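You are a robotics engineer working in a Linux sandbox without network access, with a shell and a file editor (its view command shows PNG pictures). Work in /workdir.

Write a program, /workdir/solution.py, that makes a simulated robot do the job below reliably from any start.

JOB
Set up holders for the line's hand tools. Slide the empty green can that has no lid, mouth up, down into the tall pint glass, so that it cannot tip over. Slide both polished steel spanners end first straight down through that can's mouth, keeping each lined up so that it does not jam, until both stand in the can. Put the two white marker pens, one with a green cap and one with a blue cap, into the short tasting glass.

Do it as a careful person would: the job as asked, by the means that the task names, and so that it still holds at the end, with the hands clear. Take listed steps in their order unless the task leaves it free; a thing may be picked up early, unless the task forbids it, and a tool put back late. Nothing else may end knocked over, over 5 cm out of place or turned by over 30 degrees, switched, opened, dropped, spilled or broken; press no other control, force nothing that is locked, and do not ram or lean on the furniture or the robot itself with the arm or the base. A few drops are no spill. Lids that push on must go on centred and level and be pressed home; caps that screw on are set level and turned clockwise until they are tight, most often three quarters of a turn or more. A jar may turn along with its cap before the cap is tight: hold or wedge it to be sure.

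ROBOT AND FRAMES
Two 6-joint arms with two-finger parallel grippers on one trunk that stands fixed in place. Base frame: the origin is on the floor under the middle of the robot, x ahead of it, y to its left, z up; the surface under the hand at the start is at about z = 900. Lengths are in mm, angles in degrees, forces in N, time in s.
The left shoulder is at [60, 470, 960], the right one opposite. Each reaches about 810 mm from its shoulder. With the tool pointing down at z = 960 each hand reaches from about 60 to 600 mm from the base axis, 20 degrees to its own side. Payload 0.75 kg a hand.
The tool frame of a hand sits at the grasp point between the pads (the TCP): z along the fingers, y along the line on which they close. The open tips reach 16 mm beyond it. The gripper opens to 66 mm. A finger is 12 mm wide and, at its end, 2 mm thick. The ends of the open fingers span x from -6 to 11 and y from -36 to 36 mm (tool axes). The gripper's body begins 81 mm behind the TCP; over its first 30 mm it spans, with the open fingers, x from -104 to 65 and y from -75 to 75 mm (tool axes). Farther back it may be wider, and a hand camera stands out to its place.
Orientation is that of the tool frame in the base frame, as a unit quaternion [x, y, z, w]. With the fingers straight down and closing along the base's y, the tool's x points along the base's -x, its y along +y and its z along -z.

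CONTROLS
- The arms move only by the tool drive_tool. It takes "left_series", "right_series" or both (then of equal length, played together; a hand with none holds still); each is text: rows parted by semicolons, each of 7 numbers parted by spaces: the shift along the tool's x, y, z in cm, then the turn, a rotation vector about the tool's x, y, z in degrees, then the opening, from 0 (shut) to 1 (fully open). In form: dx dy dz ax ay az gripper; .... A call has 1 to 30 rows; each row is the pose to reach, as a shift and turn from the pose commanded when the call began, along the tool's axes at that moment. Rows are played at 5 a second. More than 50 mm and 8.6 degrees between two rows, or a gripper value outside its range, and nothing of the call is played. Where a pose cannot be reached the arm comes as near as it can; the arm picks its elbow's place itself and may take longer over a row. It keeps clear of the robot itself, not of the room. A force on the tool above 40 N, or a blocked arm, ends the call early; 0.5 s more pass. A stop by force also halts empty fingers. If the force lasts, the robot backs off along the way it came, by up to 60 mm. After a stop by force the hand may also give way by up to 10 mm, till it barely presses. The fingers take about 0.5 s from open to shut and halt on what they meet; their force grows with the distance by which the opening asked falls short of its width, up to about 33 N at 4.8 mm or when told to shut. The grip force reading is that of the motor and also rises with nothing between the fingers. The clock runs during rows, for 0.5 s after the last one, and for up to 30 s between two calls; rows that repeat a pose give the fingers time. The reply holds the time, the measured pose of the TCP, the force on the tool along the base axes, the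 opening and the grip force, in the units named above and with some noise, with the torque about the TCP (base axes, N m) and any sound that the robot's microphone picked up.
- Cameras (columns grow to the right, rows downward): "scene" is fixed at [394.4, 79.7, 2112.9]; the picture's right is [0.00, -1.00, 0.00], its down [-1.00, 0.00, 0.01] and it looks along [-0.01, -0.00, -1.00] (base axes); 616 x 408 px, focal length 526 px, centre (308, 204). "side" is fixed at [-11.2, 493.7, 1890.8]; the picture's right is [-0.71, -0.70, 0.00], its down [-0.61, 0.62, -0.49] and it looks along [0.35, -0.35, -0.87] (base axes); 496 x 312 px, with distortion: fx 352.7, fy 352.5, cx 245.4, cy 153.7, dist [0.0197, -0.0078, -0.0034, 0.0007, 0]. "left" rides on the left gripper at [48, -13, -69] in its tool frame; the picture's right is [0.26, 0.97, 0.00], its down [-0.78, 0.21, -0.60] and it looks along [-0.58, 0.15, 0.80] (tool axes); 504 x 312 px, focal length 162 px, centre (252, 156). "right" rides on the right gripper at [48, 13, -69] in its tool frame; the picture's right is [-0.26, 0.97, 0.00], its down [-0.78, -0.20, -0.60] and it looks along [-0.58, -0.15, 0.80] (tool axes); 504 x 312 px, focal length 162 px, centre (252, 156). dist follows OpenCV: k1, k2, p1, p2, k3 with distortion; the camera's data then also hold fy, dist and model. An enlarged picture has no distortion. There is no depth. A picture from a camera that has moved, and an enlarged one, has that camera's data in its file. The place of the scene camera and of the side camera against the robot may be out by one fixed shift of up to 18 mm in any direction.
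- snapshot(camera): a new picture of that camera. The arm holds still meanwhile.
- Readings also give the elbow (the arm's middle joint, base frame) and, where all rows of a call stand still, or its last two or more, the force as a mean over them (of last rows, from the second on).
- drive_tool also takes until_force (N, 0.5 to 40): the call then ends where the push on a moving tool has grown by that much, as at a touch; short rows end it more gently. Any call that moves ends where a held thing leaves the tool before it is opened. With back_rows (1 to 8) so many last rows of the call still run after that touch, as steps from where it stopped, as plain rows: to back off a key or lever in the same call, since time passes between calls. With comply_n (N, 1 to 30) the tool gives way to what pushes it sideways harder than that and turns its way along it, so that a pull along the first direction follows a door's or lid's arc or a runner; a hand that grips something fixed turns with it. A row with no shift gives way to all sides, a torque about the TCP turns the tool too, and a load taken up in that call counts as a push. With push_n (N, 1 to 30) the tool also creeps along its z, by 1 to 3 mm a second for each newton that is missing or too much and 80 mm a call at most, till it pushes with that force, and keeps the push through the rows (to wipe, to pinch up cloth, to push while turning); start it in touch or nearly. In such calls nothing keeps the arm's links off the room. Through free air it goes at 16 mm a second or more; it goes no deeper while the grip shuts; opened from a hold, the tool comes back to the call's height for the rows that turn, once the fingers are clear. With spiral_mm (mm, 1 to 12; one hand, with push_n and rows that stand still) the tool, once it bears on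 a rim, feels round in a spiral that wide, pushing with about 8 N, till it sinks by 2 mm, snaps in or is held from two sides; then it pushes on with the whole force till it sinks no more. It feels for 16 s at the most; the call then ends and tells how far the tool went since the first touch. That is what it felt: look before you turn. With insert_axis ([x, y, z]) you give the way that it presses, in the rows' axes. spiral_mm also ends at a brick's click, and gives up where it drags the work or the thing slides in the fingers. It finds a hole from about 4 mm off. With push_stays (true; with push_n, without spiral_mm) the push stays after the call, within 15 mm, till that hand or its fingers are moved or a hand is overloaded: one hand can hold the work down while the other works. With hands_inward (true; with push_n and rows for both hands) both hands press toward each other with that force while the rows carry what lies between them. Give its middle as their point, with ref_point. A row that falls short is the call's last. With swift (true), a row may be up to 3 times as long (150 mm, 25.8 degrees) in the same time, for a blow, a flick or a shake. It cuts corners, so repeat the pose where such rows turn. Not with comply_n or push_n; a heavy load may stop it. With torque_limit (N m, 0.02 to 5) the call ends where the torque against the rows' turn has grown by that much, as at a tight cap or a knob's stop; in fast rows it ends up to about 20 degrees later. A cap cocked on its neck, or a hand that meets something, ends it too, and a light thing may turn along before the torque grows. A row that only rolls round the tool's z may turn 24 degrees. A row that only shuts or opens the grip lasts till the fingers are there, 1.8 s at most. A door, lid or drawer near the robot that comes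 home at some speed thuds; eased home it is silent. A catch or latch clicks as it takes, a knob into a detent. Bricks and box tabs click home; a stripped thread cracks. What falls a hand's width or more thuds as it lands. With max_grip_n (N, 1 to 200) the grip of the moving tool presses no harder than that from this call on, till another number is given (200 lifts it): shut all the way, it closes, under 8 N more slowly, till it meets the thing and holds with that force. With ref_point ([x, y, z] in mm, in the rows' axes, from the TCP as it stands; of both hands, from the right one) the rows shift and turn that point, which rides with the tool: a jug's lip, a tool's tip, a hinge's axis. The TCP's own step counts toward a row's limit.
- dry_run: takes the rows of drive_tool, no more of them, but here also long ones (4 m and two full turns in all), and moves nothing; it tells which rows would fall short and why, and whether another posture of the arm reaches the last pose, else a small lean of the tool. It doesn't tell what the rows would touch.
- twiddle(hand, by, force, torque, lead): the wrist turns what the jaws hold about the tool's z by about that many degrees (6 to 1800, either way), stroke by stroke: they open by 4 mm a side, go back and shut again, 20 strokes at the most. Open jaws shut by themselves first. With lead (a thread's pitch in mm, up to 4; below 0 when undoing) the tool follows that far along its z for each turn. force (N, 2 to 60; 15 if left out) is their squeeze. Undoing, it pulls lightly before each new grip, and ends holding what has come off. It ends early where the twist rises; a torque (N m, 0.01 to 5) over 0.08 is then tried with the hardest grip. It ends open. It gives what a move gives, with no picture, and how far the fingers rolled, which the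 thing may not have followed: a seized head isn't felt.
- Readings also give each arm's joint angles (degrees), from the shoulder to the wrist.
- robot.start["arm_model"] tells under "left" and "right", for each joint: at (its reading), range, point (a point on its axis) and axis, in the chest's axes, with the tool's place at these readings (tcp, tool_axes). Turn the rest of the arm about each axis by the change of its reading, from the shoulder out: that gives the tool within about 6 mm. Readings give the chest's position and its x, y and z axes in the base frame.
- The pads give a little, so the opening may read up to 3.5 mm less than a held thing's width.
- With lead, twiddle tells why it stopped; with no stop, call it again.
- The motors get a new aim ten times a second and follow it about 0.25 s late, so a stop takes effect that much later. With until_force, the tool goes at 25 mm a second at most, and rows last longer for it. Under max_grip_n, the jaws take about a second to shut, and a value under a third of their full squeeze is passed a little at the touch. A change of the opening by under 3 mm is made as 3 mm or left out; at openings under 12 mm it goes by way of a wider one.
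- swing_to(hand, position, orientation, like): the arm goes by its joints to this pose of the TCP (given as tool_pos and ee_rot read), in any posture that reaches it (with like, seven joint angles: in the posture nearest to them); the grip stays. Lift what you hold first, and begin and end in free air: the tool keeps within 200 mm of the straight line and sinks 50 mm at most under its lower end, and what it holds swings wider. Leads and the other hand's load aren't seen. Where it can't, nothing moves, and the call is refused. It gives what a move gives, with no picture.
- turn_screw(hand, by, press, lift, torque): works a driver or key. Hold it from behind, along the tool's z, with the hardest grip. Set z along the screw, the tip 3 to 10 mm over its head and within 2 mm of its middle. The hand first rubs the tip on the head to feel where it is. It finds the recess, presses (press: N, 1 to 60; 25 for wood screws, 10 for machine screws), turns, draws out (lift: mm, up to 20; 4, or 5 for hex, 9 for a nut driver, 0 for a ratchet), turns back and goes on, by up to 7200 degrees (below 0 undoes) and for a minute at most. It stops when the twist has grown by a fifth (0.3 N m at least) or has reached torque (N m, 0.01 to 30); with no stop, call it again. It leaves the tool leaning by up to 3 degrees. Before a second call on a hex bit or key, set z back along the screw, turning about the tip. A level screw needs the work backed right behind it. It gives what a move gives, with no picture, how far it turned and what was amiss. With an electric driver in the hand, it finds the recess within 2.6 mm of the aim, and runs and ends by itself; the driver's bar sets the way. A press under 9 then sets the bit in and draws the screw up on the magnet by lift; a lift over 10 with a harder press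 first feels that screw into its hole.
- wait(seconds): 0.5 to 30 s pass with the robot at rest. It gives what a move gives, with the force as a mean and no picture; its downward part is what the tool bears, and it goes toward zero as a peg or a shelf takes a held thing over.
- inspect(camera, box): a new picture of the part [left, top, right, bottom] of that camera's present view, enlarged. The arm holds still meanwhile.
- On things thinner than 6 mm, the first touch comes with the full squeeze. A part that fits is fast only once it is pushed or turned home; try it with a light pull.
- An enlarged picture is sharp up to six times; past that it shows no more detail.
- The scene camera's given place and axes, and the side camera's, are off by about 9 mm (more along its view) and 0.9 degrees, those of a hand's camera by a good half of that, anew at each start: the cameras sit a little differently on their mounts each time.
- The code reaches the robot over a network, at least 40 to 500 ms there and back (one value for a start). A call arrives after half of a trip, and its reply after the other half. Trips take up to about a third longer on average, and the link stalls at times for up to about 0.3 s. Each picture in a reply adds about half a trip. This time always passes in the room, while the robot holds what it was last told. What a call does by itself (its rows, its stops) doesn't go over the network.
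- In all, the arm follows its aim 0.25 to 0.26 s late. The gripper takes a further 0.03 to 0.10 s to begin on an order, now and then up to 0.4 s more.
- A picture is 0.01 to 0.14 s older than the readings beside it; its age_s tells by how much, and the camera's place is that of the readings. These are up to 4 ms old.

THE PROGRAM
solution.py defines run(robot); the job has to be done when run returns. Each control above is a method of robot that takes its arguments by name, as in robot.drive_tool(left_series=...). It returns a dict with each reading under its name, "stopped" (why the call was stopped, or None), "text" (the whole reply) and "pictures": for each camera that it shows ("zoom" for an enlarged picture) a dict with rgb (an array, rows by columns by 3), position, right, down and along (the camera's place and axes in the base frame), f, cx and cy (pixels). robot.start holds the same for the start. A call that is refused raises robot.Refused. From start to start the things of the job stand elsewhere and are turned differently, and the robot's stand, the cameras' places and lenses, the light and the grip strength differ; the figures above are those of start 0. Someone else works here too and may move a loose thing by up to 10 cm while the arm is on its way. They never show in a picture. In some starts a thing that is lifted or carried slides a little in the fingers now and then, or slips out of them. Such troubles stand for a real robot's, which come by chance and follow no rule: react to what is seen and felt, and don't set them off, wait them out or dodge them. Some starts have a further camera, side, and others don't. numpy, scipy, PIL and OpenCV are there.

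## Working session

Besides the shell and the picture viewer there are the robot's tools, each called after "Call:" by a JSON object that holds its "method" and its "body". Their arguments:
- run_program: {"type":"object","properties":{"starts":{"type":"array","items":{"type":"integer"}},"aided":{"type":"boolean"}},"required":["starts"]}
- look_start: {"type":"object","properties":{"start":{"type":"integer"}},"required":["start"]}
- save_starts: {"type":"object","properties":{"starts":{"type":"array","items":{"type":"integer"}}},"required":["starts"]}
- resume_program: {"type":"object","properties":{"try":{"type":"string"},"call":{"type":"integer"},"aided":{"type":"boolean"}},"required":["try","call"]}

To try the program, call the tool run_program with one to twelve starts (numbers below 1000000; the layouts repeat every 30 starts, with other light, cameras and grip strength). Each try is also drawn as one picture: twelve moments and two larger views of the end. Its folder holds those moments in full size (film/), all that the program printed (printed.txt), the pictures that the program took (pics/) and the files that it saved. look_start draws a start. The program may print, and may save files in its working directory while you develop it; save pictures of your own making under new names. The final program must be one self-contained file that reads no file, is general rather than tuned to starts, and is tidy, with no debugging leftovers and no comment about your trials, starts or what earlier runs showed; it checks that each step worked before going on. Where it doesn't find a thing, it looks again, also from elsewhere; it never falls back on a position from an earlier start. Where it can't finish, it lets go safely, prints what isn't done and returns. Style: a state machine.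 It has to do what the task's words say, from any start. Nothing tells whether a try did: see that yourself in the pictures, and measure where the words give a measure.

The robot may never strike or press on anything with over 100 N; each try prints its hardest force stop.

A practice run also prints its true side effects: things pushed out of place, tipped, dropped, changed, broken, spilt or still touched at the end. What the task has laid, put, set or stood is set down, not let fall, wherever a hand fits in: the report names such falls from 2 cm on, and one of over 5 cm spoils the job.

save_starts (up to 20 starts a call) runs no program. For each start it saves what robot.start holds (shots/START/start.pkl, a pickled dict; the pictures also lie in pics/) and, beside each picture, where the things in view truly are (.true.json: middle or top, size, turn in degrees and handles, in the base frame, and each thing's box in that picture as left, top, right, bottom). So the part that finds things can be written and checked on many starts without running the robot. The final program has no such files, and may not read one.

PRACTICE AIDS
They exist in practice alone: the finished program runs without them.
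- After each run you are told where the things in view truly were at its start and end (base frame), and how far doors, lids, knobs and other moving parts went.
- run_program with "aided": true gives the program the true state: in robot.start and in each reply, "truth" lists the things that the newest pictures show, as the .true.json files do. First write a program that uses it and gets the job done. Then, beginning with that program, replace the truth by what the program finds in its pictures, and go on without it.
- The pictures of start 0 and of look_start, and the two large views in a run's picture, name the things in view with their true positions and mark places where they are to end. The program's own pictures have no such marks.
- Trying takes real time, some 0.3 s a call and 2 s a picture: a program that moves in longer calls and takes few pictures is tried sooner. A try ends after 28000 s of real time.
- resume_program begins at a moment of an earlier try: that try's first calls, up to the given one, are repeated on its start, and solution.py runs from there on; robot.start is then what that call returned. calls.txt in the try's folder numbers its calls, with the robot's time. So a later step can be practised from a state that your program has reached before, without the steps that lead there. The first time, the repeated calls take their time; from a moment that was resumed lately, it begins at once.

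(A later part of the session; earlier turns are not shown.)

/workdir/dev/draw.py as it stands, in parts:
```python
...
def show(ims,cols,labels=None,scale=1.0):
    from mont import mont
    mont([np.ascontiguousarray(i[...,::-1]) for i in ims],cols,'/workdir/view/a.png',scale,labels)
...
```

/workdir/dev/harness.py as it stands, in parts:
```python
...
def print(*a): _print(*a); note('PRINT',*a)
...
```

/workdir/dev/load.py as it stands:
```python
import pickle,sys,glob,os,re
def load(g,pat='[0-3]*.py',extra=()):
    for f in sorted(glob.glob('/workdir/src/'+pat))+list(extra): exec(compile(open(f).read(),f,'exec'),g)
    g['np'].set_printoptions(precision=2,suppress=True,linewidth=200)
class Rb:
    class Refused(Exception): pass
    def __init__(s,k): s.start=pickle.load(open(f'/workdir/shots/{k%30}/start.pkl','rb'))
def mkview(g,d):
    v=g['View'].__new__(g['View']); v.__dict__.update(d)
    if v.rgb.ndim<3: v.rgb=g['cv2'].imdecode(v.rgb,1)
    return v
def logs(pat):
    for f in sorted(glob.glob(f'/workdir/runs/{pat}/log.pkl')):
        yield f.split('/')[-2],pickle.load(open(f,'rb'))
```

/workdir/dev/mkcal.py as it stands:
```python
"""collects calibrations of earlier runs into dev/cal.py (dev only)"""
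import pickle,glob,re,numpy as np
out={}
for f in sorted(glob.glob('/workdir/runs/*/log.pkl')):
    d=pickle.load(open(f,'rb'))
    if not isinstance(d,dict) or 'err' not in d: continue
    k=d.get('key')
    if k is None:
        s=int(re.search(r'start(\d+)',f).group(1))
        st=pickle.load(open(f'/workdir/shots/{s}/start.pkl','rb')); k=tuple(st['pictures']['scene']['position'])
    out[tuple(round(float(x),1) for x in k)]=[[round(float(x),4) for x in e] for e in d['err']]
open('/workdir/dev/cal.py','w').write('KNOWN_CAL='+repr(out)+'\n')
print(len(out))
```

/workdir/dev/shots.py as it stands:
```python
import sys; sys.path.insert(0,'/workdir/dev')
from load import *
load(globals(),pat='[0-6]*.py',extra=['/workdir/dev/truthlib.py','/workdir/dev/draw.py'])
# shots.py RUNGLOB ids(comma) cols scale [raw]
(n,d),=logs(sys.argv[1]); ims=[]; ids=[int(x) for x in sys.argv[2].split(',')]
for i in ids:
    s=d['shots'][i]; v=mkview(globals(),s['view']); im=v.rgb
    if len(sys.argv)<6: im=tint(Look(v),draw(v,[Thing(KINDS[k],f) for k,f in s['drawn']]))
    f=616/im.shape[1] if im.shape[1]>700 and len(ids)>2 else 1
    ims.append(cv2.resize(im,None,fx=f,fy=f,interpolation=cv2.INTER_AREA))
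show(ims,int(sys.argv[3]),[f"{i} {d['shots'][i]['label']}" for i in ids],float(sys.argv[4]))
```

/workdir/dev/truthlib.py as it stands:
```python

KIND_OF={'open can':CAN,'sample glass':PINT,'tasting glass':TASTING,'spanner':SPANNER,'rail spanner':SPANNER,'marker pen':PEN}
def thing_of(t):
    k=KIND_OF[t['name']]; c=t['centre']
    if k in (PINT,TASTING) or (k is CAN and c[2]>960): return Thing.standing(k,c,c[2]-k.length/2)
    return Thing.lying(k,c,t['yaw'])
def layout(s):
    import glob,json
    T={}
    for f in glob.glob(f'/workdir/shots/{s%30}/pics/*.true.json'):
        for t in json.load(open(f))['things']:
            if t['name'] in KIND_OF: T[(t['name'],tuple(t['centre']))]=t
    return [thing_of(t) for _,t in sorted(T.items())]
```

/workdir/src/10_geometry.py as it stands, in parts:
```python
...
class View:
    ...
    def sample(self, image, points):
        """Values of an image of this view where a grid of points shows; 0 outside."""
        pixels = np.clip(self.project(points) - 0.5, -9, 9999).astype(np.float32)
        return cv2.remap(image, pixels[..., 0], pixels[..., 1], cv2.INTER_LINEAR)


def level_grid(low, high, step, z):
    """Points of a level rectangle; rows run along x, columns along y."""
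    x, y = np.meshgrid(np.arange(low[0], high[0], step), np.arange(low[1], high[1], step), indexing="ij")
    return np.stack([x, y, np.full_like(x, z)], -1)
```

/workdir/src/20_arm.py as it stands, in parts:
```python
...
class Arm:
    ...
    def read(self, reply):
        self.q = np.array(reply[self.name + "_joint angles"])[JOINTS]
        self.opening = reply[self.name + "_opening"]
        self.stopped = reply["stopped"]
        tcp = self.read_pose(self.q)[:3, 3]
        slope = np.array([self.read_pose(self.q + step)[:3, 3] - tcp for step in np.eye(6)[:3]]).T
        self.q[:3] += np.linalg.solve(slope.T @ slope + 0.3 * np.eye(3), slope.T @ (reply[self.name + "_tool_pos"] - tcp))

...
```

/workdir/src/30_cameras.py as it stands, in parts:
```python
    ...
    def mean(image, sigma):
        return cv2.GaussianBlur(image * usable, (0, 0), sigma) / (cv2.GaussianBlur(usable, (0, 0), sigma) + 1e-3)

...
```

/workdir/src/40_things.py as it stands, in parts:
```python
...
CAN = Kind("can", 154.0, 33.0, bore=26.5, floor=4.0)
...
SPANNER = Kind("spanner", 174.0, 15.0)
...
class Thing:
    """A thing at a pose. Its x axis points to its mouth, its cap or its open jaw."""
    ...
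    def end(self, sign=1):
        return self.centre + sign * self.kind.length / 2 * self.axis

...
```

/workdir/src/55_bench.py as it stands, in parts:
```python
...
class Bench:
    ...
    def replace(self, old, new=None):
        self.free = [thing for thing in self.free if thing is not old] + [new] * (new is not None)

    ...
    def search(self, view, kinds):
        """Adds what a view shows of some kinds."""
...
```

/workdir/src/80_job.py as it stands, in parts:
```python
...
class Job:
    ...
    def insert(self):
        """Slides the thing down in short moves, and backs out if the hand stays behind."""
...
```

Call:
{"method": "run_program", "body": {"starts": [2,4,5,7], "aided": true}}

```text
start 2: the program ran to its end; ended at 818 s after 408 calls; force stops 0; side effects: none; picture: runs/023_start2/film.png
truly, at the start (base frame, mm): open can middle [452.0, 96.0, 977.0], turned 178.0 degrees; sample glass middle [519.0, 225.0, 975.0], turned 3.0 degrees; spanner middle [496.0, 324.0, 904.0], turned 164.0 degrees; rail spanner middle [300.0, 269.0, 904.0], turned -63.0 degrees; marker pen middle [443.0, -80.0, 909.0], turned -171.0 degrees; tasting glass middle [621.0, 7.0, 946.0], turned -117.0 degrees; marker pen middle [319.0, 27.0, 909.0], turned 157.0 degrees; can tab middle [535.0, -569.0, 1054.0], turned to -0.0 degrees (shut 0.0, open 85.0); pilsner can middle [524.0, -570.0, 978.0], turned -85.0 degrees; can tab middle [608.0, -602.0, 1099.0], turned to -0.0 degrees (shut 0.0, open 85.0); red stop button middle [600.0, -467.0, 967.0], slid to -0.0 (shut 0.0, open 5.0); dark ale can middle [524.0, -690.0, 978.0], turned -50.0 degrees; green start button middle [600.0, -393.0, 967.0], slid to -0.0 (shut 0.0, open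 5.0); dark ale can middle [612.0, -611.0, 1023.0], turned 28.0 degrees; dark ale can middle [612.0, -678.0, 1023.0], turned -3.0 degrees; emergency stop middle [665.0, -474.0, 985.0], slid to 0.0 (shut 0.0, open 7.0)
truly, at the end (base frame, mm): open can middle [521.0, 226.0, 1023.0], turned -169.0 degrees; sample glass middle [519.0, 225.0, 975.0], turned 3.0 degrees; spanner middle [526.0, 229.0, 1036.0], turned 147.0 degrees; rail spanner middle [513.0, 226.0, 1036.0], turned -14.0 degrees; marker pen middle [612.0, -2.0, 979.0], turned 33.0 degrees; tasting glass middle [621.0, 7.0, 946.0], turned -117.0 degrees; marker pen middle [632.0, 28.0, 979.0], turned 61.0 degrees; can tab middle [535.0, -569.0, 1054.0], turned to -0.0 degrees (shut 0.0, open 85.0); pilsner can middle [524.0, -570.0, 978.0], turned -85.0 degrees; can tab middle [608.0, -602.0, 1099.0], turned to -0.0 degrees (shut 0.0, open 85.0); red stop button middle [600.0, -467.0, 967.0], slid to -0.0 (shut 0.0, open 5.0); dark ale can middle [524.0, -690.0, 978.0], turned -50.0 degrees; green start button middle [600.0, -393.0, 967.0], slid to -0.0 (shut 0.0, open 5.0); dark ale can middle [612.0, -611.0, 1023.0], turned 28.0 degrees; dark ale can middle [612.0, -678.0, 1023.0], turned -3.0 degrees; emergency stop middle [665.0, -474.0, 985.0], slid to 0.0 (shut 0.0, open 7.0)
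truly, parts that move: can tab turns from 0 (shut) to 85 (open) degrees: -0 at the start, -0 to -0 on the way, -0 at the end; can tab turns from 0 (shut) to 85 (open) degrees: -0 at the start, -0 to -0 on the way, -0 at the end; red stop button slides from 0 (shut) to 5 (open) mm: -0 at the start, -0 to -0 on the way, -0 at the end; green start button slides from 0 (shut) to 5 (open) mm: -0 at the start, -0 to -0 on the way, -0 at the end; emergency stop slides from 0 (shut) to 7 (open) mm: 0 at the start, 0 to 0 on the way, 0 at the end; speed dial turns from -60 (shut) to 60 (open) degrees: 0 at the start, 0 to 0 on the way, 0 at the end; can tab turns from 0 (shut) to 85 (open) degrees: -0 at the start, -0 to -0 on the way, -0 at the end; can tab turns from 0 (shut) to 85 (open) degrees: -0 at the start, -0 to -0 on the way, -0 at the end
done
clock 814 real 930

start 4: the program ran to its end; ended at 846 s after 517 calls; force stops 0; side effects: none; picture: runs/023_start4/film.png
truly, at the start (base frame, mm): open can middle [521.0, 97.0, 977.0], turned -166.0 degrees; sample glass middle [672.0, 116.0, 975.0], turned 153.0 degrees; spanner middle [504.0, 340.0, 904.0], turned -40.0 degrees; rail spanner middle [344.0, 194.0, 904.0], turned 109.0 degrees; marker pen middle [525.0, -234.0, 909.0], turned -19.0 degrees; tasting glass middle [599.0, -72.0, 946.0], turned 124.0 degrees; marker pen middle [411.0, 16.0, 909.0], turned 85.0 degrees; can tab middle [585.0, -669.0, 1054.0], turned to -0.0 degrees (shut 0.0, open 85.0); pilsner can middle [574.0, -670.0, 978.0], turned -85.0 degrees; green start button middle [650.0, -493.0, 967.0], slid to -0.0 (shut 0.0, open 5.0); red stop button middle [650.0, -567.0, 967.0], slid to -0.0 (shut 0.0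, open 5.0); batch card middle [650.0, -360.0, 901.0], turned 0.0 degrees
truly, at the end (base frame, mm): open can middle [670.0, 118.0, 1024.0], turned -151.0 degrees; sample glass middle [672.0, 116.0, 975.0], turned 153.0 degrees; spanner middle [658.0, 124.0, 1036.0], turned -67.0 degrees; rail spanner middle [665.0, 117.0, 1036.0], turned 88.0 degrees; marker pen middle [602.0, -95.0, 979.0], turned 86.0 degrees; tasting glass middle [599.0, -72.0, 946.0], turned 125.0 degrees; marker pen middle [590.0, -63.0, 980.0], turned 123.0 degrees; can tab middle [585.0, -669.0, 1054.0], turned to -0.0 degrees (shut 0.0, open 85.0); pilsner can middle [574.0, -670.0, 978.0], turned -85.0 degrees; green start button middle [650.0, -493.0, 967.0], slid to -0.0 (shut 0.0, open 5.0); red stop button middle [650.0, -567.0, 967.0], slid to -0.0 (shut 0.0, open 5.0)
truly, parts that move: can tab turns from 0 (shut) to 85 (open) degrees: -0 at the start, -0 to -0 on the way, -0 at the end; green start button slides from 0 (shut) to 5 (open) mm: -0 at the start, -0 to -0 on the way, -0 at the end; red stop button slides from 0 (shut) to 5 (open) mm: -0 at the start, -0 to -0 on the way, -0 at the end; speed dial turns from -60 (shut) to 60 (open) degrees: 0 at the start, 0 to 0 on the way, 0 at the end; emergency stop slides from 0 (shut) to 7 (open) mm: 0 at the start, 0 to 0 on the way, 0 at the end
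carry: held like this, the spanner cannot be got into the can
set_down: the left arm cannot go straight on from here
spanner: it is not seen in its holder
approach: the spanner is no longer where it was
not done: 1 spanner(s) not in the can
clock 846 real 978

start 5: the program ran to its end; ended at 654 s after 404 calls; force stops 0; side effects: none; picture: runs/023_start5/film.png
truly, at the start (base frame, mm): open can middle [323.0, -41.0, 977.0], turned -16.0 degrees; sample glass middle [544.0, 159.0, 975.0], turned -9.0 degrees; spanner middle [380.0, 213.0, 904.0], turned -89.0 degrees; rail spanner middle [316.0, 228.0, 904.0], turned -97.0 degrees; marker pen middle [426.0, -283.0, 909.0], turned -48.0 degrees; tasting glass middle [509.0, -124.0, 946.0], turned 133.0 degrees; marker pen middle [319.0, -269.0, 909.0], turned -111.0 degrees; can tab middle [535.0, -669.0, 1054.0], turned to -0.0 degrees (shut 0.0, open 85.0); pilsner can middle [524.0, -670.0, 978.0], turned -85.0 degrees; green start button middle [600.0, -493.0, 967.0], slid to -0.0 (shut 0.0, open 5.0); red stop button middle [600.0, -567.0, 967.0], slid to -0.0 (shut 0.0, open 5.0); can tab middle [608.0, -702.0, 1099.0], turned to -0.0 degrees (shut 0.0, open 85.0); speed dial middle [663.0, -496.0, 971.0], turned to 0.0 degrees (shut -60.0, open 60.0); batch card middle [600.0, -360.0, 901.0], turned 0.0 degrees; emergency stop middle [665.0, -574.0, 985.0], slid to 0.0 (shut 0.0, open 7.0); dark ale can middle [612.0, -711.0, 1023.0], turned 28.0 degrees
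truly, at the end (base frame, mm): open can middle [544.0, 161.0, 1024.0], turned 42.0 degrees; sample glass middle [544.0, 159.0, 975.0], turned -9.0 degrees; spanner middle [530.0, 175.0, 1037.0], turned -102.0 degrees; rail spanner middle [550.0, 152.0, 1038.0], turned 168.0 degrees; marker pen middle [526.0, -140.0, 980.0], turned 137.0 degrees; tasting glass middle [509.0, -124.0, 946.0], turned 133.0 degrees; marker pen middle [498.0, -115.0, 980.0], turned 3.0 degrees; can tab middle [535.0, -669.0, 1054.0], turned to -0.0 degrees (shut 0.0, open 85.0); pilsner can middle [524.0, -670.0, 978.0], turned -85.0 degrees; green start button middle [600.0, -493.0, 967.0], slid to -0.0 (shut 0.0, open 5.0); red stop button middle [600.0, -567.0, 967.0], slid to -0.0 (shut 0.0, open 5.0); can tab middle [608.0, -702.0, 1099.0], turned to -0.0 degrees (shut 0.0, open 85.0); speed dial middle [663.0, -496.0, 971.0], turned to 0.0 degrees (shut -60.0, open 60.0); batch card middle [600.0, -360.0, 901.0], turned 0.0 degrees; dark ale can middle [612.0, -711.0, 1023.0], turned 28.0 degrees; emergency stop middle [665.0, -574.0, 985.0], slid to 0.0 (shut 0.0, open 7.0)
truly, parts that move: can tab turns from 0 (shut) to 85 (open) degrees: -0 at the start, -0 to -0 on the way, -0 at the end; green start button slides from 0 (shut) to 5 (open) mm: -0 at the start, -0 to -0 on the way, -0 at the end; red stop button slides from 0 (shut) to 5 (open) mm: -0 at the start, -0 to -0 on the way, -0 at the end; can tab turns from 0 (shut) to 85 (open) degrees: -0 at the start, -0 to -0 on the way, -0 at the end; speed dial turns from -60 (shut) to 60 (open) degrees: 0 at the start, 0 to 0 on the way, 0 at the end; emergency stop slides from 0 (shut) to 7 (open) mm: 0 at the start, 0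 to 0 on the way, 0 at the end; can tab turns from 0 (shut) to 85 (open) degrees: -0 at the start, -0 to -0 on the way, -0 at the end; can tab turns from 0 (shut) to 85 (open) degrees: -0 at the start, -0 to -0 on the way, -0 at the end
done
clock 652 real 769

start 7: the program ran to its end; ended at 670 s after 406 calls; force stops 0; side effects: none; picture: runs/023_start7/film.png
truly, at the start (base frame, mm): open can middle [478.0, 25.0, 977.0], turned -169.0 degrees; sample glass middle [635.0, 180.0, 975.0], turned 117.0 degrees; spanner middle [444.0, 201.0, 904.0], turned -95.0 degrees; rail spanner middle [320.0, 309.0, 904.0], turned 138.0 degrees; marker pen middle [462.0, -245.0, 909.0], turned 175.0 degrees; tasting glass middle [601.0, -177.0, 946.0], turned -46.0 degrees; marker pen middle [373.0, 1.0, 909.0], turned -88.0 degrees; can tab middle [535.0, -619.0, 1054.0], turned to -0.0 degrees (shut 0.0, open 85.0); pilsner can middle [524.0, -620.0, 978.0], turned -85.0 degrees; green start button middle [600.0, -443.0, 967.0], slid to -0.0 (shut 0.0, open 5.0); red stop button middle [600.0, -517.0, 967.0], slid to -0.0 (shut 0.0, open 5.0); dark ale can middle [612.0, -661.0, 1023.0], turned 28.0 degrees; dark ale can middle [524.0, -740.0, 978.0], turned -50.0 degrees; emergency stop middle [665.0, -524.0, 985.0], slid to 0.0 (shut 0.0, open 7.0); speed dial middle [663.0, -446.0, 971.0], turned to 0.0 degrees (shut -60.0, open 60.0); batch card middle [600.0, -310.0, 901.0], turned 0.0 degrees
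truly, at the end (base frame, mm): open can middle [634.0, 181.0, 1024.0], turned -146.0 degrees; sample glass middle [635.0, 180.0, 975.0], turned 117.0 degrees; spanner middle [623.0, 178.0, 1037.0], turned 63.0 degrees; rail spanner middle [647.0, 176.0, 1038.0], turned -179.0 degrees; marker pen middle [600.0, -202.0, 978.0], turned -109.0 degrees; tasting glass middle [601.0, -177.0, 946.0], turned -46.0 degrees; marker pen middle [592.0, -160.0, 980.0], turned 33.0 degrees; can tab middle [535.0, -619.0, 1054.0], turned to -0.0 degrees (shut 0.0, open 85.0); pilsner can middle [524.0, -620.0, 978.0], turned -85.0 degrees; green start button middle [600.0, -443.0, 967.0], slid to -0.0 (shut 0.0, open 5.0); red stop button middle [600.0, -517.0, 967.0], slid to -0.0 (shut 0.0, open 5.0); dark ale can middle [612.0, -661.0, 1023.0], turned 28.0 degrees; dark ale can middle [524.0, -740.0, 978.0], turned -50.0 degrees; emergency stop middle [665.0, -524.0, 985.0], slid to 0.0 (shut 0.0, open 7.0); speed dial middle [663.0, -446.0, 971.0], turned to 0.0 degrees (shut -60.0, open 60.0); batch card middle [600.0, -310.0, 901.0], turned 0.0 degrees
truly, parts that move: can tab turns from 0 (shut) to 85 (open) degrees: -0 at the start, -0 to -0 on the way, -0 at the end; green start button slides from 0 (shut) to 5 (open) mm: -0 at the start, -0 to -0 on the way, -0 at the end; red stop button slides from 0 (shut) to 5 (open) mm: -0 at the start, -0 to -0 on the way, -0 at the end; emergency stop slides from 0 (shut) to 7 (open) mm: 0 at the start, 0 to 0 on the way, 0 at the end; speed dial turns from -60 (shut) to 60 (open) degrees: 0 at the start, 0 to 0 on the way, 0 at the end; can tab turns from 0 (shut) to 85 (open) degrees: -0 at the start, -0 to -0 on the way,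 -0 at the end; can tab turns from 0 (shut) to 85 (open) degrees: -0 at the start, -0 to -0 on the way, -0 at the end
done
clock 668 real 826
```

```bash
cd /workdir; python3 dev/mkcal.py; cat runs/023_start4/log.txt | cut -c1-200
```

```text
9
  58   98.7 CALIBRATE 
  64   98.7    sight [0] NONE pint glass
  64   98.7    search 0 [('can', 0.53), ('pin', 0.63), ('tas', 0.73), ('pen', 0.69), ('pen', 0.62), ('spa', 0.61), ('spa', 0.6)] missing []
  64   98.7 SURVEY 
  64   98.7 CHOOSE can left top 1 pitch 82 cost 0.7
  67  123.0    sight [1] can m[0.51] d[0.2 0.2 0. ] a0 true-est [5.2 0.9 0. ] tilt 0
  75  134.9    sight [2] can m[0.52] d[0.2 0.  0. ] a0 true-est [5.  0.9 0. ] tilt 0
  78  142.0 APPROACH miss [-0.   0.4  0. ] op 66.0
  83  149.3    sight_held [3, 4] can m[0.58, 0.24] d[-0.6  0.  -0.5] a0 true-est [5.4 1.  0.9] tilt 1
  83  149.3 GRASP miss [ 1.1  0.5 -4.7] op 57.8
  87  162.2 CARRY 
  91  164.0    sight_held [5, 6, 7] can m[0.47, 0.59, 0.25] d[-0.1 -0.   0. ] a0 true-est [4.  1.2 0.1] tilt 7
  91  164.0    sight [5, 6] pin m[0.55, 0.68] d[ 0.5  0.6 -0.2] a0 true-est [5.5 1.9 0.2] tilt 0
 101  175.4    sight_held [8, 9, 10] can m[0.43, 0.56, 0.28] d[ 0.1 -0.3  0.1] a0 true-est [3.5 2.2 0.6] tilt 5
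 101  175.4    sight [8, 9] pin m[0.58, 0.67] d[ 0.  -0.1  0.2] a0 true-est [ 5.5  2.  -0. ] tilt 0
 106  180.3    sight_held [11, 12, 13] can m[0.41, 0.61, 0.37] d[-0.1  0.  -0. ] a0 true-est [4.1 1.4 0.6] tilt 4
 106  180.3    sight [11, 12] pin m[0.55, 0.68] d[-0.2  0.1  0.1] a0 true-est [ 5.6  1.9 -0.1] tilt 0
 106  180.3 ALIGN 
 118  203.9 INSERT lags [-3, -2, 0, -3, -3, -1, -3, -2, -2, -3, 0, -3] op 57.8 miss [ 0.6 -1.  -3.2]
 121  210.7 RELEASE 
 125  216.7    sight [14, 15] can m[0.39, 0.41] d[-1.8  1.2 -1.3] a3 true-est [5.5 2.8 1.2] tilt 2
 125  216.7 VERIFY 
 133  223.3    search 16 [('tas', 0.73), ('pen', 0.69), ('pen', 0.62), ('spa', 0.61), ('spa', 0.6), ('pin', 0.44), ('can', 0.45)] missing []
 133  223.3 SURVEY 
 133  223.3 CHOOSE spanner left top -1 pitch 90 cost 0.0
 136  237.0    sight [17] spa m[0.34] d[-0.6 -0.9  0. ] a0 true-est [ 4.8  0.4 -0.5] tilt 1
 142  245.3    sight [18] spa m[0.28] d[-0.1 -1.9  0. ] a1 true-est [ 4.9  2.4 -0.5] tilt 1
 144  249.7 APPROACH miss [-0.7  0.  -2.2] op 39.8
 149  256.6    sight_held [19, 20] spa m[0.0, 0.55] d[  9.7  -6.4 -36.6] a27 true-est [-5.7  8.3 35.2] tilt 1
 149  256.6 GRASP miss [-1.5  0.5 -4.1] op 18.0
 149  256.6 PRINT carry: held like this, the spanner cannot be got into the can
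 149  256.6 CARRY 
 151  259.2 RECOVER 
 156  272.1 PRINT set_down: the left arm cannot go straight on from here
 156  272.1 SET_DOWN 
 158  274.4 RECOVER 
 166  280.0    sight [21] NONE spanner
 166  280.0    search 21 [('tas', 0.73), ('pen', 0.69), ('pen', 0.62), ('spa', 0.61), ('pin', 0.43), ('can', 0.45), ('spa', 0.34)] missing []
 166  280.0 SURVEY 
 166  280.0 CHOOSE spanner left top -1 pitch 90 cost 0.0
 169  296.0    sight [22] spa m[0.33] d[-0.2 -0.6  0. ] a1 true-est [ 5.4  2.8 -0.5] tilt 1
 174  302.7    sight [23] spa m[0.38] d[0.8 0.3 0. ] a1 true-est [ 4.6  2.5 -0.5] tilt 1
 176  306.7 APPROACH miss [-0.4 -0.1 -1.7] op 40.1
 181  313.6    sight_held [24, 25] spa m[0.75, 0.42] d[-0.3  0.6 -2.7] a1 true-est [4.9 1.3 2.2] tilt 0
 181  313.6 GRASP miss [-0.9 -0.2 -4.8] op 18.0
 186  332.7 CARRY 
 190  334.5    sight_held [26, 27, 28] spa m[0.2, 0.53, 0.33] d[ 1.6 -2.4  0.1] a1 true-est [3.9 1.1 0.5] tilt 98
 190  334.5    sight [26, 27] can m[0.51, 0.47] d[-0.3 -0.1  1.5] a0 true-est [ 9.8  6.4 -0.4] tilt 2
 198  342.8    sight_held [29, 30, 31] spa m[0.21, 0.48, 0.38] d[ 1.4 -2.6 -0.7] a1 true-est [3.3 1.4 1.2] tilt 97
 198  342.8    sight [29, 30] can m[0.48, 0.47] d[-0.1  0.  -0.1] a0 true-est [ 9.9  6.4 -0.2] tilt 2
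 208  354.4    sight_held [32, 33, 34] spa m[0.21, 0.48, 0.34] d[ 1.2 -2.7 -1.2] a0 true-est [3.5 1.4 2.2] tilt 96
 208  354.4    sight [32, 33] can m[0.42, 0.46] d[ 0.1  0.3 -0.5] a0 true-est [9.8 6.1 0.3] tilt 2
 208  354.4 ALIGN 
 223  384.0 INSERT lags [1, 0, 0, 1, 1, -2, -1, -1, -1, -3, -2, -2, -3, -3, -3] op 18.0 miss [-1.  -1.3 -2.6]
 226  390.1 RELEASE 
 230  396.5    sight [35, 36] can m[0.41, 0.34] d[-0.3  0.7  0. ] a0 true-est [10.1  5.4  0.3] tilt 3
 230  396.5    spanner_in [35] NONE can
 230  396.5 PRINT spanner: it is not seen in its holder
 230  396.5 VERIFY 
 238  403.1    search 37 [('tas', 0.73), ('pen', 0.69), ('pen', 0.62), ('pin', 0.4), ('spa', 0.32), ('can', 0.43)] missing ['spanner']
 238  403.1 SURVEY 
 246  412.8    search 38 [('tas', 0.0), ('pen', 0.44), ('pen', 0.0), ('pin', 0.17), ('spa', 0.29), ('can', 0.13), ('spa', 0.42)] missing []
 248  420.1 SEARCH 
 248  420.1 CHOOSE spanner left top -1 pitch 90 cost 0.0
 251  427.3    sight [39] spa m[0.27] d[ 0.8 -3.4  0. ] a0 true-est [ 3.7  2.3 -0.5] tilt 1
 256  434.1    sight [40] NONE spanner
 257  434.1    sight [41] NONE spanner
 257  434.1 PRINT approach: the spanner is no longer where it was
 257  434.1 APPROACH miss [-0.7 -0.2  0.4] op 40.0
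 260  439.4 RECOVER 
 268  444.6    sight [42] NONE spanner
 268  444.6    sight [42] NONE spanner
 268  444.6    search 42 [('tas', 0.73), ('pen', 0.69), ('pen', 0.62), ('pin', 0.4), ('can', 0.43), ('spa', 0.57)] missing ['spanner']
 268  444.6 SURVEY 
 276  454.7    search 43 [('tas', 0.0), ('pen', 0.38), ('pen', 0.0), ('pin', 0.17), ('can', 0.15), ('spa', 0.37), ('spa', 0.41)] missing []
 278  462.7 SEARCH 
 278  462.7 CHOOSE spanner left top 1 pitch 90 cost 0.0
 281  471.1    sight [44] spa m[0.52] d[-0.3 -0.1  0. ] a0 true-est [ 5.  -0.  -0.5] tilt 1
 287  479.3    sight [45] spa m[0.32] d[0.5 0.3 0. ] a0 true-est [ 4.5 -0.4 -0.5] tilt 1
 289  483.3 APPROACH miss [-0.9  0.8 -2.2] op 50.0
 294  490.2    sight_held [46, 47] spa m[0.54, 0.43] d[-0.7  0.4 -4.5] a2 true-est [ 5.3 -0.7  3.6] tilt 1
 294  490.2 GRASP miss [-1.6  1.4 -4.4] op 28.7
 299  509.4 CARRY 
 303  511.2    sight_held [48, 49, 50] spa m[0.19, 0.57, 0.38] d[ 1.3 -2.  -0.3] a1 true-est [4.4 2.5 0.5] tilt 96
 303  511.2    sight [48, 49] can m[0.44, 0.45] d[ 0.  -0.  -0.4] a0 true-est [10.1  5.7  0.6] tilt 3
 311  519.6    sight_held [51, 52, 53] spa m[0.17, 0.52, 0.33] d[ 1.  -2.   0.3] a1 true-est [ 4.9  2.4 -0.6] tilt 98
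 311  519.6    sight [51, 52] can m[0.43, 0.45] d[0.  0.  0.1] a0 true-est [10.   5.6  0.6] tilt 3
 321  531.9    sight_held [54, 55, 56] spa m[0.18, 0.5, 0.34] d[ 0.9 -1.9  0.4] a1 true-est [4.9 2.8 0.1] tilt 97
 321  531.9    sight [54, 55] can m[0.37, 0.45] d[-0.   0.1  0.4] a0 true-est [10.1  5.5  0.2] tilt 3
 321  531.9 ALIGN 
 336  561.8 INSERT lags [-2, -2, -3, -4, -3, -3, -3, -4, -2, -5, -4, -3, -5, -4, -5] op 28.7 miss [ 0.2 -1.5 -4.7]
 339  567.9 RELEASE 
 343  574.5    sight [57, 58] can m[0.4, 0.28] d[ 0.2  0.2 -0.2] a0 true-est [9.9 5.3 0.4] tilt 3
 343  574.5    spanner_in [57] spa m[-0.02] top[-7.3 10.1 23. ] true-est [ 1.5  6.  -1.1] tilt 101
 343  574.5 VERIFY 
 351  581.2    sight [59] NONE spanner
 351  581.2    search 59 [('tas', 0.73), ('pen', 0.69), ('pen', 0.62), ('pin', 0.37), ('can', 0.42)] missing ['spanner']
 351  581.2 SURVEY 
 359  590.9    search 60 [('tas', 0.0), ('pen', 0.51), ('pen', 0.0), ('pin', 0.18), ('can', 0.15), ('spa', 0.42)] missing []
 361  598.4 SEARCH 
 361  598.4 CHOOSE pen right top -1 pitch 90 cost 0.0
 364  607.1    sight [61] pen m[0.63] d[ 0.1 -0.1  0. ] a0 true-est [ 7.8 -0.2  0. ] tilt 0
 372  618.2    sight [62] pen m[0.61] d[ 0.7 -0.3  0. ] a0 true-est [7.1 0.1 0. ] tilt 0
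 375  623.8 APPROACH miss [-0.7 -0.  -0.9] op 38.0
 380  631.3    sight_held [63, 64] pen m[0.82, 0.66] d[ 0.4 -0.8 -1.7] a1 true-est [ 6.8 -0.2  1.2] tilt 0
 380  631.3 GRASP miss [ 0.   0.  -2.4] op 15.8
 385  648.4 CARRY 
 389  650.2    sight_held [65, 66, 67] pen m[0.58, 0.55, 0.56] d[-1.1 -0.7 -0.9] a1 true-est [ 5.5  1.6 -1.5] tilt 89
 389  650.2    sight [65, 66] tas m[0.64, 0.72] d[ 0.2  0.1 -0.3] a0 true-est [6.8 1.5 0.3] tilt 0
 397  658.3    sight_held [68, 69, 70] pen m[0.55, 0.53, 0.54] d[-1.1 -0.8 -0.6] a1 true-est [ 5.4  2.4 -2. ] tilt 91
 397  658.3    sight [68, 69] tas m[0.65, 0.71] d[-0.1 -0.  -0.1] a0 true-est [6.8 1.5 0.4] tilt 0
 402  662.9    sight_held [71, 72, 73] pen m[0.62, 0.59, 0.44] d[-0.7 -1.3 -0.4] a1 true-est [ 5.1  2.6 -1.3] tilt 91
 402  662.9    sight [71, 72] tas m[0.67, 0.69] d[ 0.   0.  -0.2] a0 true-est [6.8 1.5 0.6] tilt 0
 402  662.9 ALIGN 
 411  680.9 INSERT lags [0, 0, 0, 0, 0, 0, -1, -1, -3] op 15.8 miss [ 0.1 -0.6 -3.5]
 414  687.9 RELEASE 
 418  694.9    sight [74, 75] tas m[0.64, 0.48] d[-0.1 -0.1  0.1] a0 true-est [6.9 1.6 0.5] tilt 0
 418  694.9    pens_in [74, 75] pen m[0.65, 0.62] top[  3.8 -43.6  53. ] true-est [ 5.1  3.  -0.7] tilt 104
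 418  694.9 VERIFY 
 426  702.7    sight [76] NONE spanner
 426  702.7    search 76 [('pen', 0.69), ('pin', 0.37), ('can', 0.39), ('tas', 0.68)] missing ['spanner']
 426  702.7 SURVEY 
 434  713.0    search 77 [('pen', 0.47), ('pin', 0.18), ('can', 0.15), ('tas', 0.0), ('spa', 0.39)] missing []
 436  720.3 SEARCH 
 436  720.3 CHOOSE pen right top -1 pitch 82 cost 0.3
 439  727.4    sight [78] pen m[0.6] d[0.4 0.8 0. ] a0 true-est [7.3 0.4 0. ] tilt 0
 445  735.5    sight [79] pen m[0.57] d[0.1 0.1 0. ] a0 true-est [7.2 0.3 0. ] tilt 0
 447  739.5 APPROACH miss [-0.6 -0.3 -0.7] op 38.0
 452  747.0    sight_held [80, 81] pen m[0.68, 0.59] d[-1.7  0.1 -3.3] a3 true-est [7.4 0.1 3.2] tilt 0
 452  747.0 GRASP miss [ 0.2 -0.9  0.2] op 15.8
 457  763.4 CARRY 
 461  765.2    sight_held [82, 83, 84] pen m[0.42, 0.48, 0.56] d[ 0.  -1.5 -1.6] a0 true-est [ 5.   2.6 -0.6] tilt 88
 461  765.2    sight [82, 83] tas m[0.57, 0.72] d[0.1 0.3 0.3] a0 true-est [6.8 1.4 0.3] tilt 0
 469  773.7    sight_held [85, 86, 87] pen m[0.48, 0.38, 0.47] d[-0.1 -1.5 -1.5] a0 true-est [ 5.5  2.  -0.4] tilt 90
 469  773.7    sight [85, 86] tas m[0.58, 0.71] d[-0.1 -0.  -0. ] a0 true-est [6.9 1.4 0.3] tilt 0
 476  782.6    sight_held [88, 89, 90] pen m[0.6, 0.5, 0.53] d[-0.5 -1.8 -0.1] a1 true-est [ 5.6  2.5 -1.7] tilt 90
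 476  782.6    sight [88, 89] tas m[0.65, 0.67] d[ 0.  -0.1 -0.1] a0 true-est [6.9 1.5 0.4] tilt 0
 483  789.7    sight_held [91, 92, 93] pen m[0.56, 0.48, 0.48] d[-0.7 -2.1 -0.6] a1 true-est [ 6.   2.8 -0.4] tilt 95
 483  789.7    sight [91, 92] tas m[0.64, 0.67] d[-0.  -0.1  0. ] a0 true-est [6.9 1.6 0.3] tilt 0
 483  789.7 ALIGN 
 492  807.2 INSERT lags [0, -1, -2, -1, -3, -2, -1, -2, -2] op 15.8 miss [ 0.9  0.2 -1.5]
 495  813.4 RELEASE 
 499  820.7    sight [94, 95] tas m[0.64, 0.48] d[ 0.   0.  -0.4] a0 true-est [6.9 1.6 0.7] tilt 0
 499  820.7    pens_in [94, 95] pen m[0.6, 0.58] top[-7.2  7.9 56.9] true-est [ 5.8  2.6 -0.7] tilt 90 pen m[0.58, 0.37] top[  3.5 -43.2  53.2] true-est [ 4.7  3.6 -0.5] tilt 104
 499  820.7 VERIFY 
 507  827.8    sight [96] NONE spanner
 507  827.8    search 96 [('pin', 0.41), ('can', 0.39), ('tas', 0.67)] missing ['spanner']
 507  827.8 SURVEY 
 515  838.2    search 97 [('pin', 0.16), ('can', 0.15), ('tas', 0.0), ('spa', 0.38)] missing []
 517  845.6 SEARCH 
 517  845.6 CHOOSE 
 517  845.6 PRINT not done: 1 spanner(s) not in the can
 517  845.6 FINISH 
```

View /workdir/runs/023_start4/film.png

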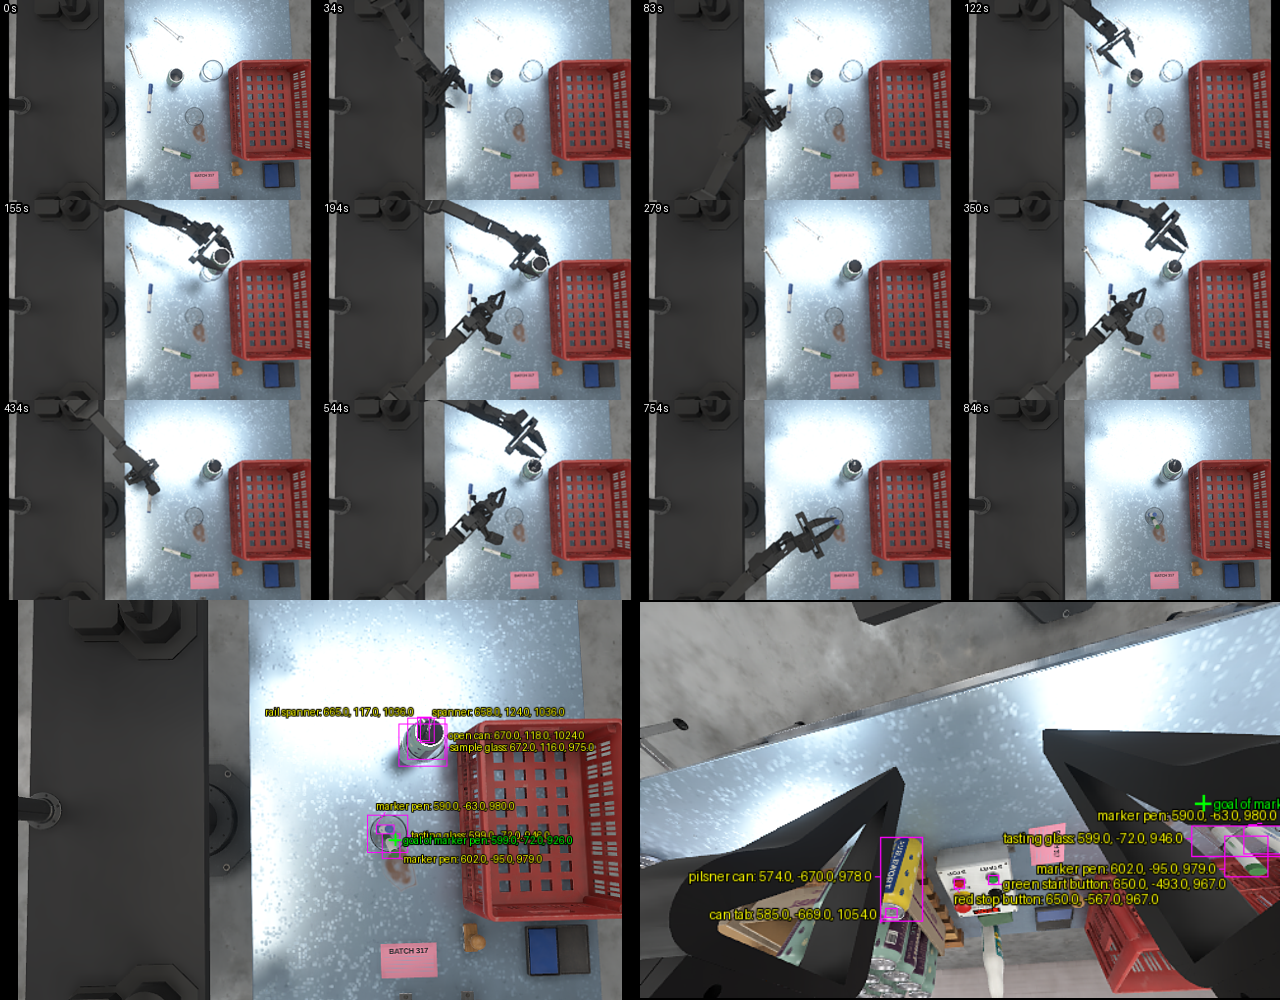

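```bash
cd /workdir; python3 dev/shots.py 023_start4 17,18,19,20,35,36,39,40,41 3 0.85
```

```text
(no output)
```

View /workdir/view/a.png

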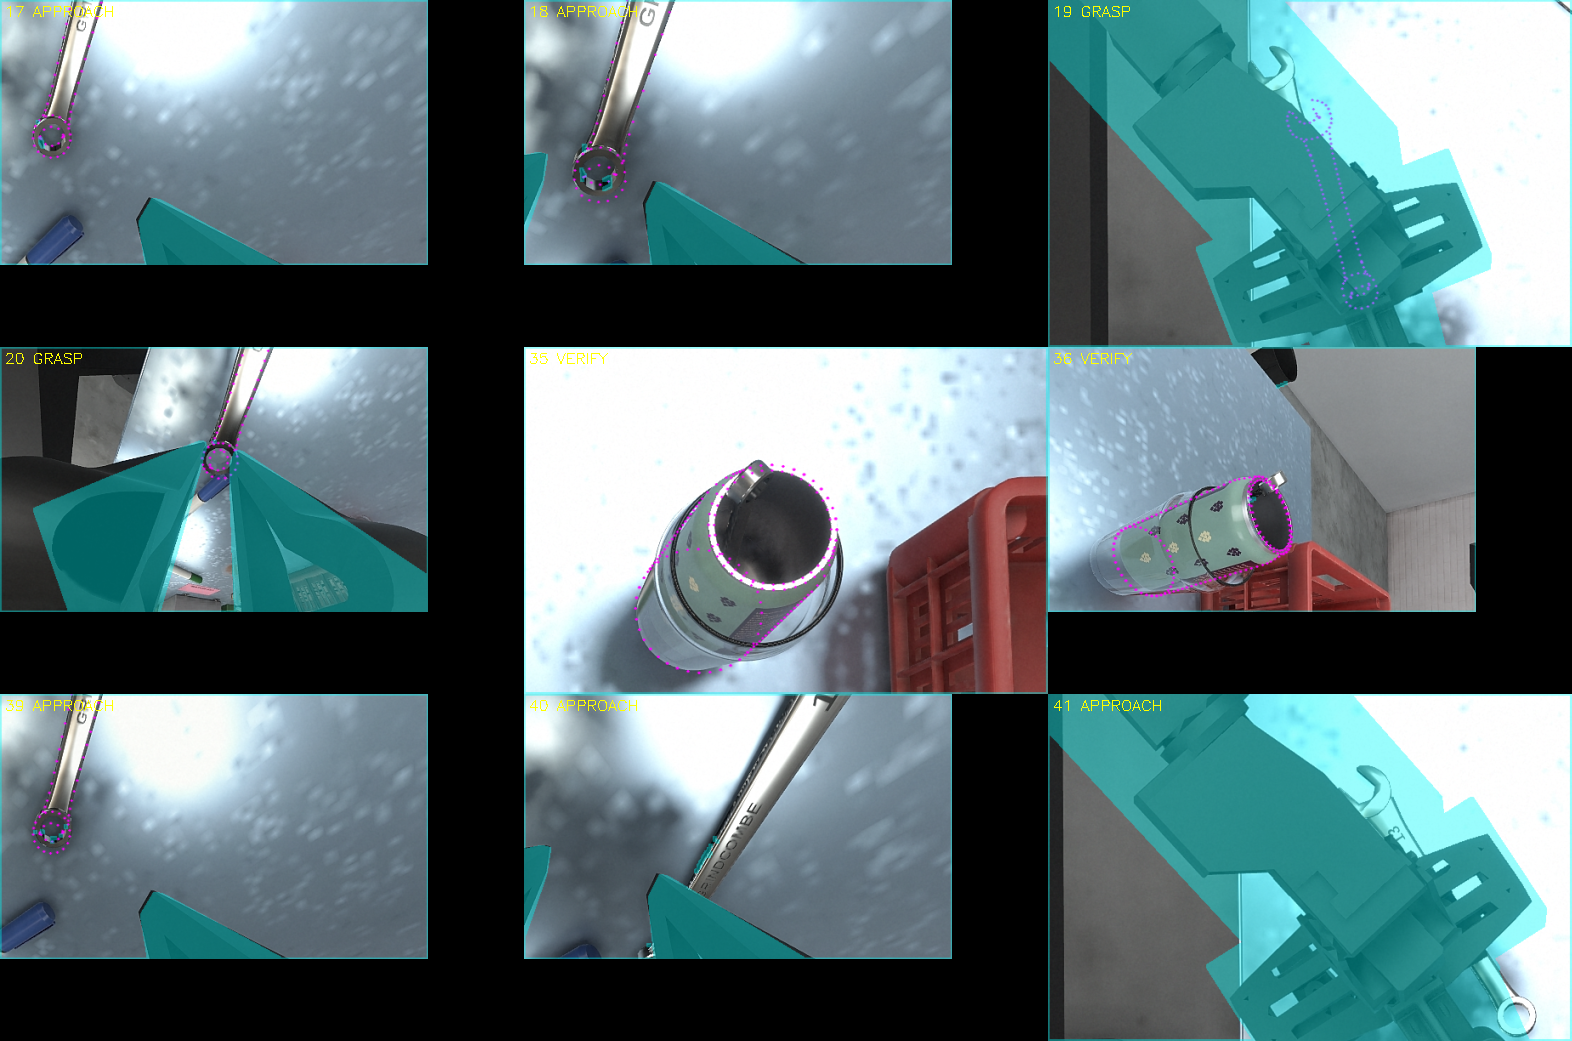

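```bash
cd /workdir; cat > dev/rep.py <<'EOF'
"""rep.py RUNGLOB : anomalies in the logs"""
import sys,glob,re,numpy as np
def vec(s): return np.array([float(x) for x in s.split()])
for f in sorted(glob.glob(f'/workdir/runs/{sys.argv[1]}/log.txt')):
    L=open(f).read().split('\n'); out=[]
    G=[vec(m.group(1)) for l in L if ' sight ' in l for m in [re.search(r'true-est \[([^\]]*)\]',l)] if m]
    g=np.median(G,0) if G else np.zeros(3); na=0
    for l in L:
        bad=any(k in l for k in ('PRINT','STOP','SOUND','Traceback','Error','SEARCH')) and 'PRINT done' not in l
        if 'NONE' in l and not (re.search(r'sight \[\d+\] NONE (pint|spanner|pen)',l) and l.split()[0] in [x.split()[0] for x in L if 'SURVEY' in x]): bad=True
        m=re.search(r'true-est \[([^\]]*)\]',l)
        if m and '_in' not in l and np.linalg.norm(vec(m.group(1))-g)>float(sys.argv[2] if len(sys.argv)>2 else 6.5): bad=True
        m=re.search(r' d\[([^\]]*)\]',l)
        if m and np.linalg.norm(vec(m.group(1)))>7.5: bad=True
        m=re.search(r'lags \[([^\]]*)\]',l)
        if m and m.group(1) and min(map(int,m.group(1).split(',')))<-6: bad=True
        if bad: out.append(re.sub(r'\s+',' ',l)[:170])
    print(f.split('/')[-2],'gauge',np.round(g,1),'aligns',sum('sight_held' in l for l in L),'picks',sum('CHOOSE ' in l and 'cost' in l for l in L),'|',open(f.replace('log.txt','printed.txt')).read().strip().split('\n')[-2:])
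    for l in out: print('   ',l)
EOF
python3 dev/rep.py '023_start[257]'; grep -h "spanner_in\|pens_in\|CHOOSE" runs/023_start[257]/log.txt | cut -c1-170
```

```text
023_start2 gauge [-3.7 -1.7  0.7] aligns 20 picks 5 | ['done', 'clock 814 real 930']
023_start5 gauge [-3.5  0.6  0. ] aligns 21 picks 5 | ['done', 'clock 652 real 769']
     182 301.4 INSERT lags [-1, 0, -1, 0, -1, 1, -2, -1, -2, -6, -5, -6, -7, -5, -6] op 18.2 miss [ 2.7 -0.8 -5.9]
     215 354.7 sight_held [35, 36] spa m[0.48, 0.44] d[ 0.6 -0.2 -6.7] a5 true-est [-5.5 1.8 6.2] tilt 1
023_start7 gauge [ 0.2 -7.   0.3] aligns 21 picks 5 | ['done', 'clock 668 real 826']
     115 197.7 INSERT lags [-1, -2, -4, -4, -5, -3, -5, -7, -6, -6, -6, -6] op 58.4 miss [ 0.1 -1. -6.3]
     274 458.3 sight [50] pen m[0.61] d[ 0.5 -0.4 0. ] a0 true-est [-5.1 -3.2 0. ] tilt 0
  64  116.2 CHOOSE can left top 1 pitch 82 cost 0.7
 131  257.9 CHOOSE spanner left top -1 pitch 82 cost 0.1
 186  376.9    spanner_in [27] spa m[-0.05] top[-13.5   3.9  23.5] true-est [-2.3 -2.9  0.8] tilt 98
 194  385.2 CHOOSE spanner left top 1 pitch 58 cost 1.9
 257  522.8    spanner_in [43] spa m[0.0] top[-6.3  6.8 23.7] true-est [ 5.5 -1.9  0.6] tilt 99
 265  530.7 CHOOSE pen left top 1 pitch 90 cost 0.0
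 325  658.7    pens_in [59, 60] pen m[0.65, 0.5] top[19.  36.3 52.2] true-est [-3.9 -2.7  1.8] tilt 90
 333  667.3 CHOOSE pen right top 1 pitch 90 cost 0.0
 400  803.4    pens_in [78, 79] pen m[0.64, 0.51] top[19.2 36.2 51.4] true-est [-4.  -2.6  1.7] tilt 90 pen m[0.61, 0.57] top[-9.3 -7.5 54. ] true-est [-3.5 -3.5  1.2] ti
 408  813.8 CHOOSE 
  64   95.8 CHOOSE can left top 1 pitch 82 cost 0.7
 130  215.2 CHOOSE spanner left top -1 pitch 82 cost 0.1
 189  313.3    spanner_in [30] spa m[-0.02] top[  0.6 -12.4  23.8] true-est [ 4.3 -2.3  0.9] tilt 83
 197  319.7 CHOOSE spanner left top -1 pitch 90 cost 0.0
 267  438.9    spanner_in [49] spa m[0.02] top[-8.9  7.8 23.8] true-est [  9.3 -11.6   1.2] tilt 83
 275  445.9 CHOOSE pen right top -1 pitch 90 cost 0.0
 332  542.5    pens_in [65, 66] pen m[0.61, 0.58] top[ 30.5 -27.6  54.8] true-est [-5.8  1.  -1.3] tilt 91
 340  551.2 CHOOSE pen right top -1 pitch 90 cost 0.0
 396  645.2    pens_in [81, 82] pen m[0.61, 0.54] top[-10.4   7.   54.9] true-est [-5.   2.3  1.2] tilt 91
 404  652.4 CHOOSE 
  64   98.3 CHOOSE can left top 1 pitch 82 cost 0.7
 130  217.9 CHOOSE spanner left top -1 pitch 82 cost 0.1
 187  313.9    spanner_in [30] spa m[-0.01] top[19.8 -7.7 22.7] true-est [ 2.7 -8.5  2. ] tilt 84
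 195  320.4 CHOOSE spanner left top -1 pitch 90 cost 0.0
 258  431.2    spanner_in [46] spa m[-0.05] top[ 1.1 -8.3 24. ] true-est [-11.1  -5.6   0.5] tilt 89
 266  438.3 CHOOSE pen right top 1 pitch 90 cost 0.0
 321  536.1    pens_in [62, 63] pen m[0.55, 0.59] top[ -8.3 -42.5  50.6] true-est [-1.8 -8.6 -0.4] tilt 105
 329  544.4 CHOOSE pen right top 1 pitch 82 cost 0.1
 398  659.6    pens_in [81, 82] pen m[0.53, 0.55] top[-9.5 17.4 55.2] true-est [-2.  -7.5  0.6] tilt 90 pen m[0.58, 0.33] top[ -8.2 -42.   51.3] true-est [-1.9 -8.5 -0.4]
 406  668.4 CHOOSE 
```

```bash
cd /workdir; cat > /tmp/g.py <<'EOF'
import sys; sys.path.insert(0,'/workdir/dev')
from heldtest import *
ims=[];lab=[]
for n,d in logs('02[2-9]*'):
    for c in d['calls']:
        if c['state']=='VERIFY' and c['name']=='sight' and c['res'] and c['res'][0][0]=='can':
            can=Thing(CAN,c['res'][0][1]); s=d['shots'][c['ids'][0]]; view=mkview(globals(),s['view'])
            k=sum(KIND_OF.get(t['name']) is SPANNER and t['centre'][2]>1000 for t in s['truth'])
            mouth=can.end(); grid = level_grid(mouth - 40, mouth + 40, 0.5, mouth[2])
            rgb=view.sample(view.rgb, grid); grey = cv2.GaussianBlur(rgb.mean(2), (0, 0), 1)
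            radius = np.linalg.norm(grid - mouth, axis=2)
            ring=np.percentile(grey[(radius > 26) & (radius < 29)], 75)
            contrast = np.hypot(*np.gradient(grey)) / ring
            im=rgb.copy(); im[(np.abs(radius-23)<.2)]=(255,0,255)
            ims.append(cv2.resize(im,None,fx=1.2,fy=1.2)); lab.append(f"{k} {((contrast>0.06)&(radius<23)).sum()} {((contrast>0.04)&(radius<23)).sum()} {((contrast>0.025)&(radius<23)).sum()}")
show(ims,8,lab,1.0)
EOF
python3 /tmp/g.py
```

```text
(no output)
```

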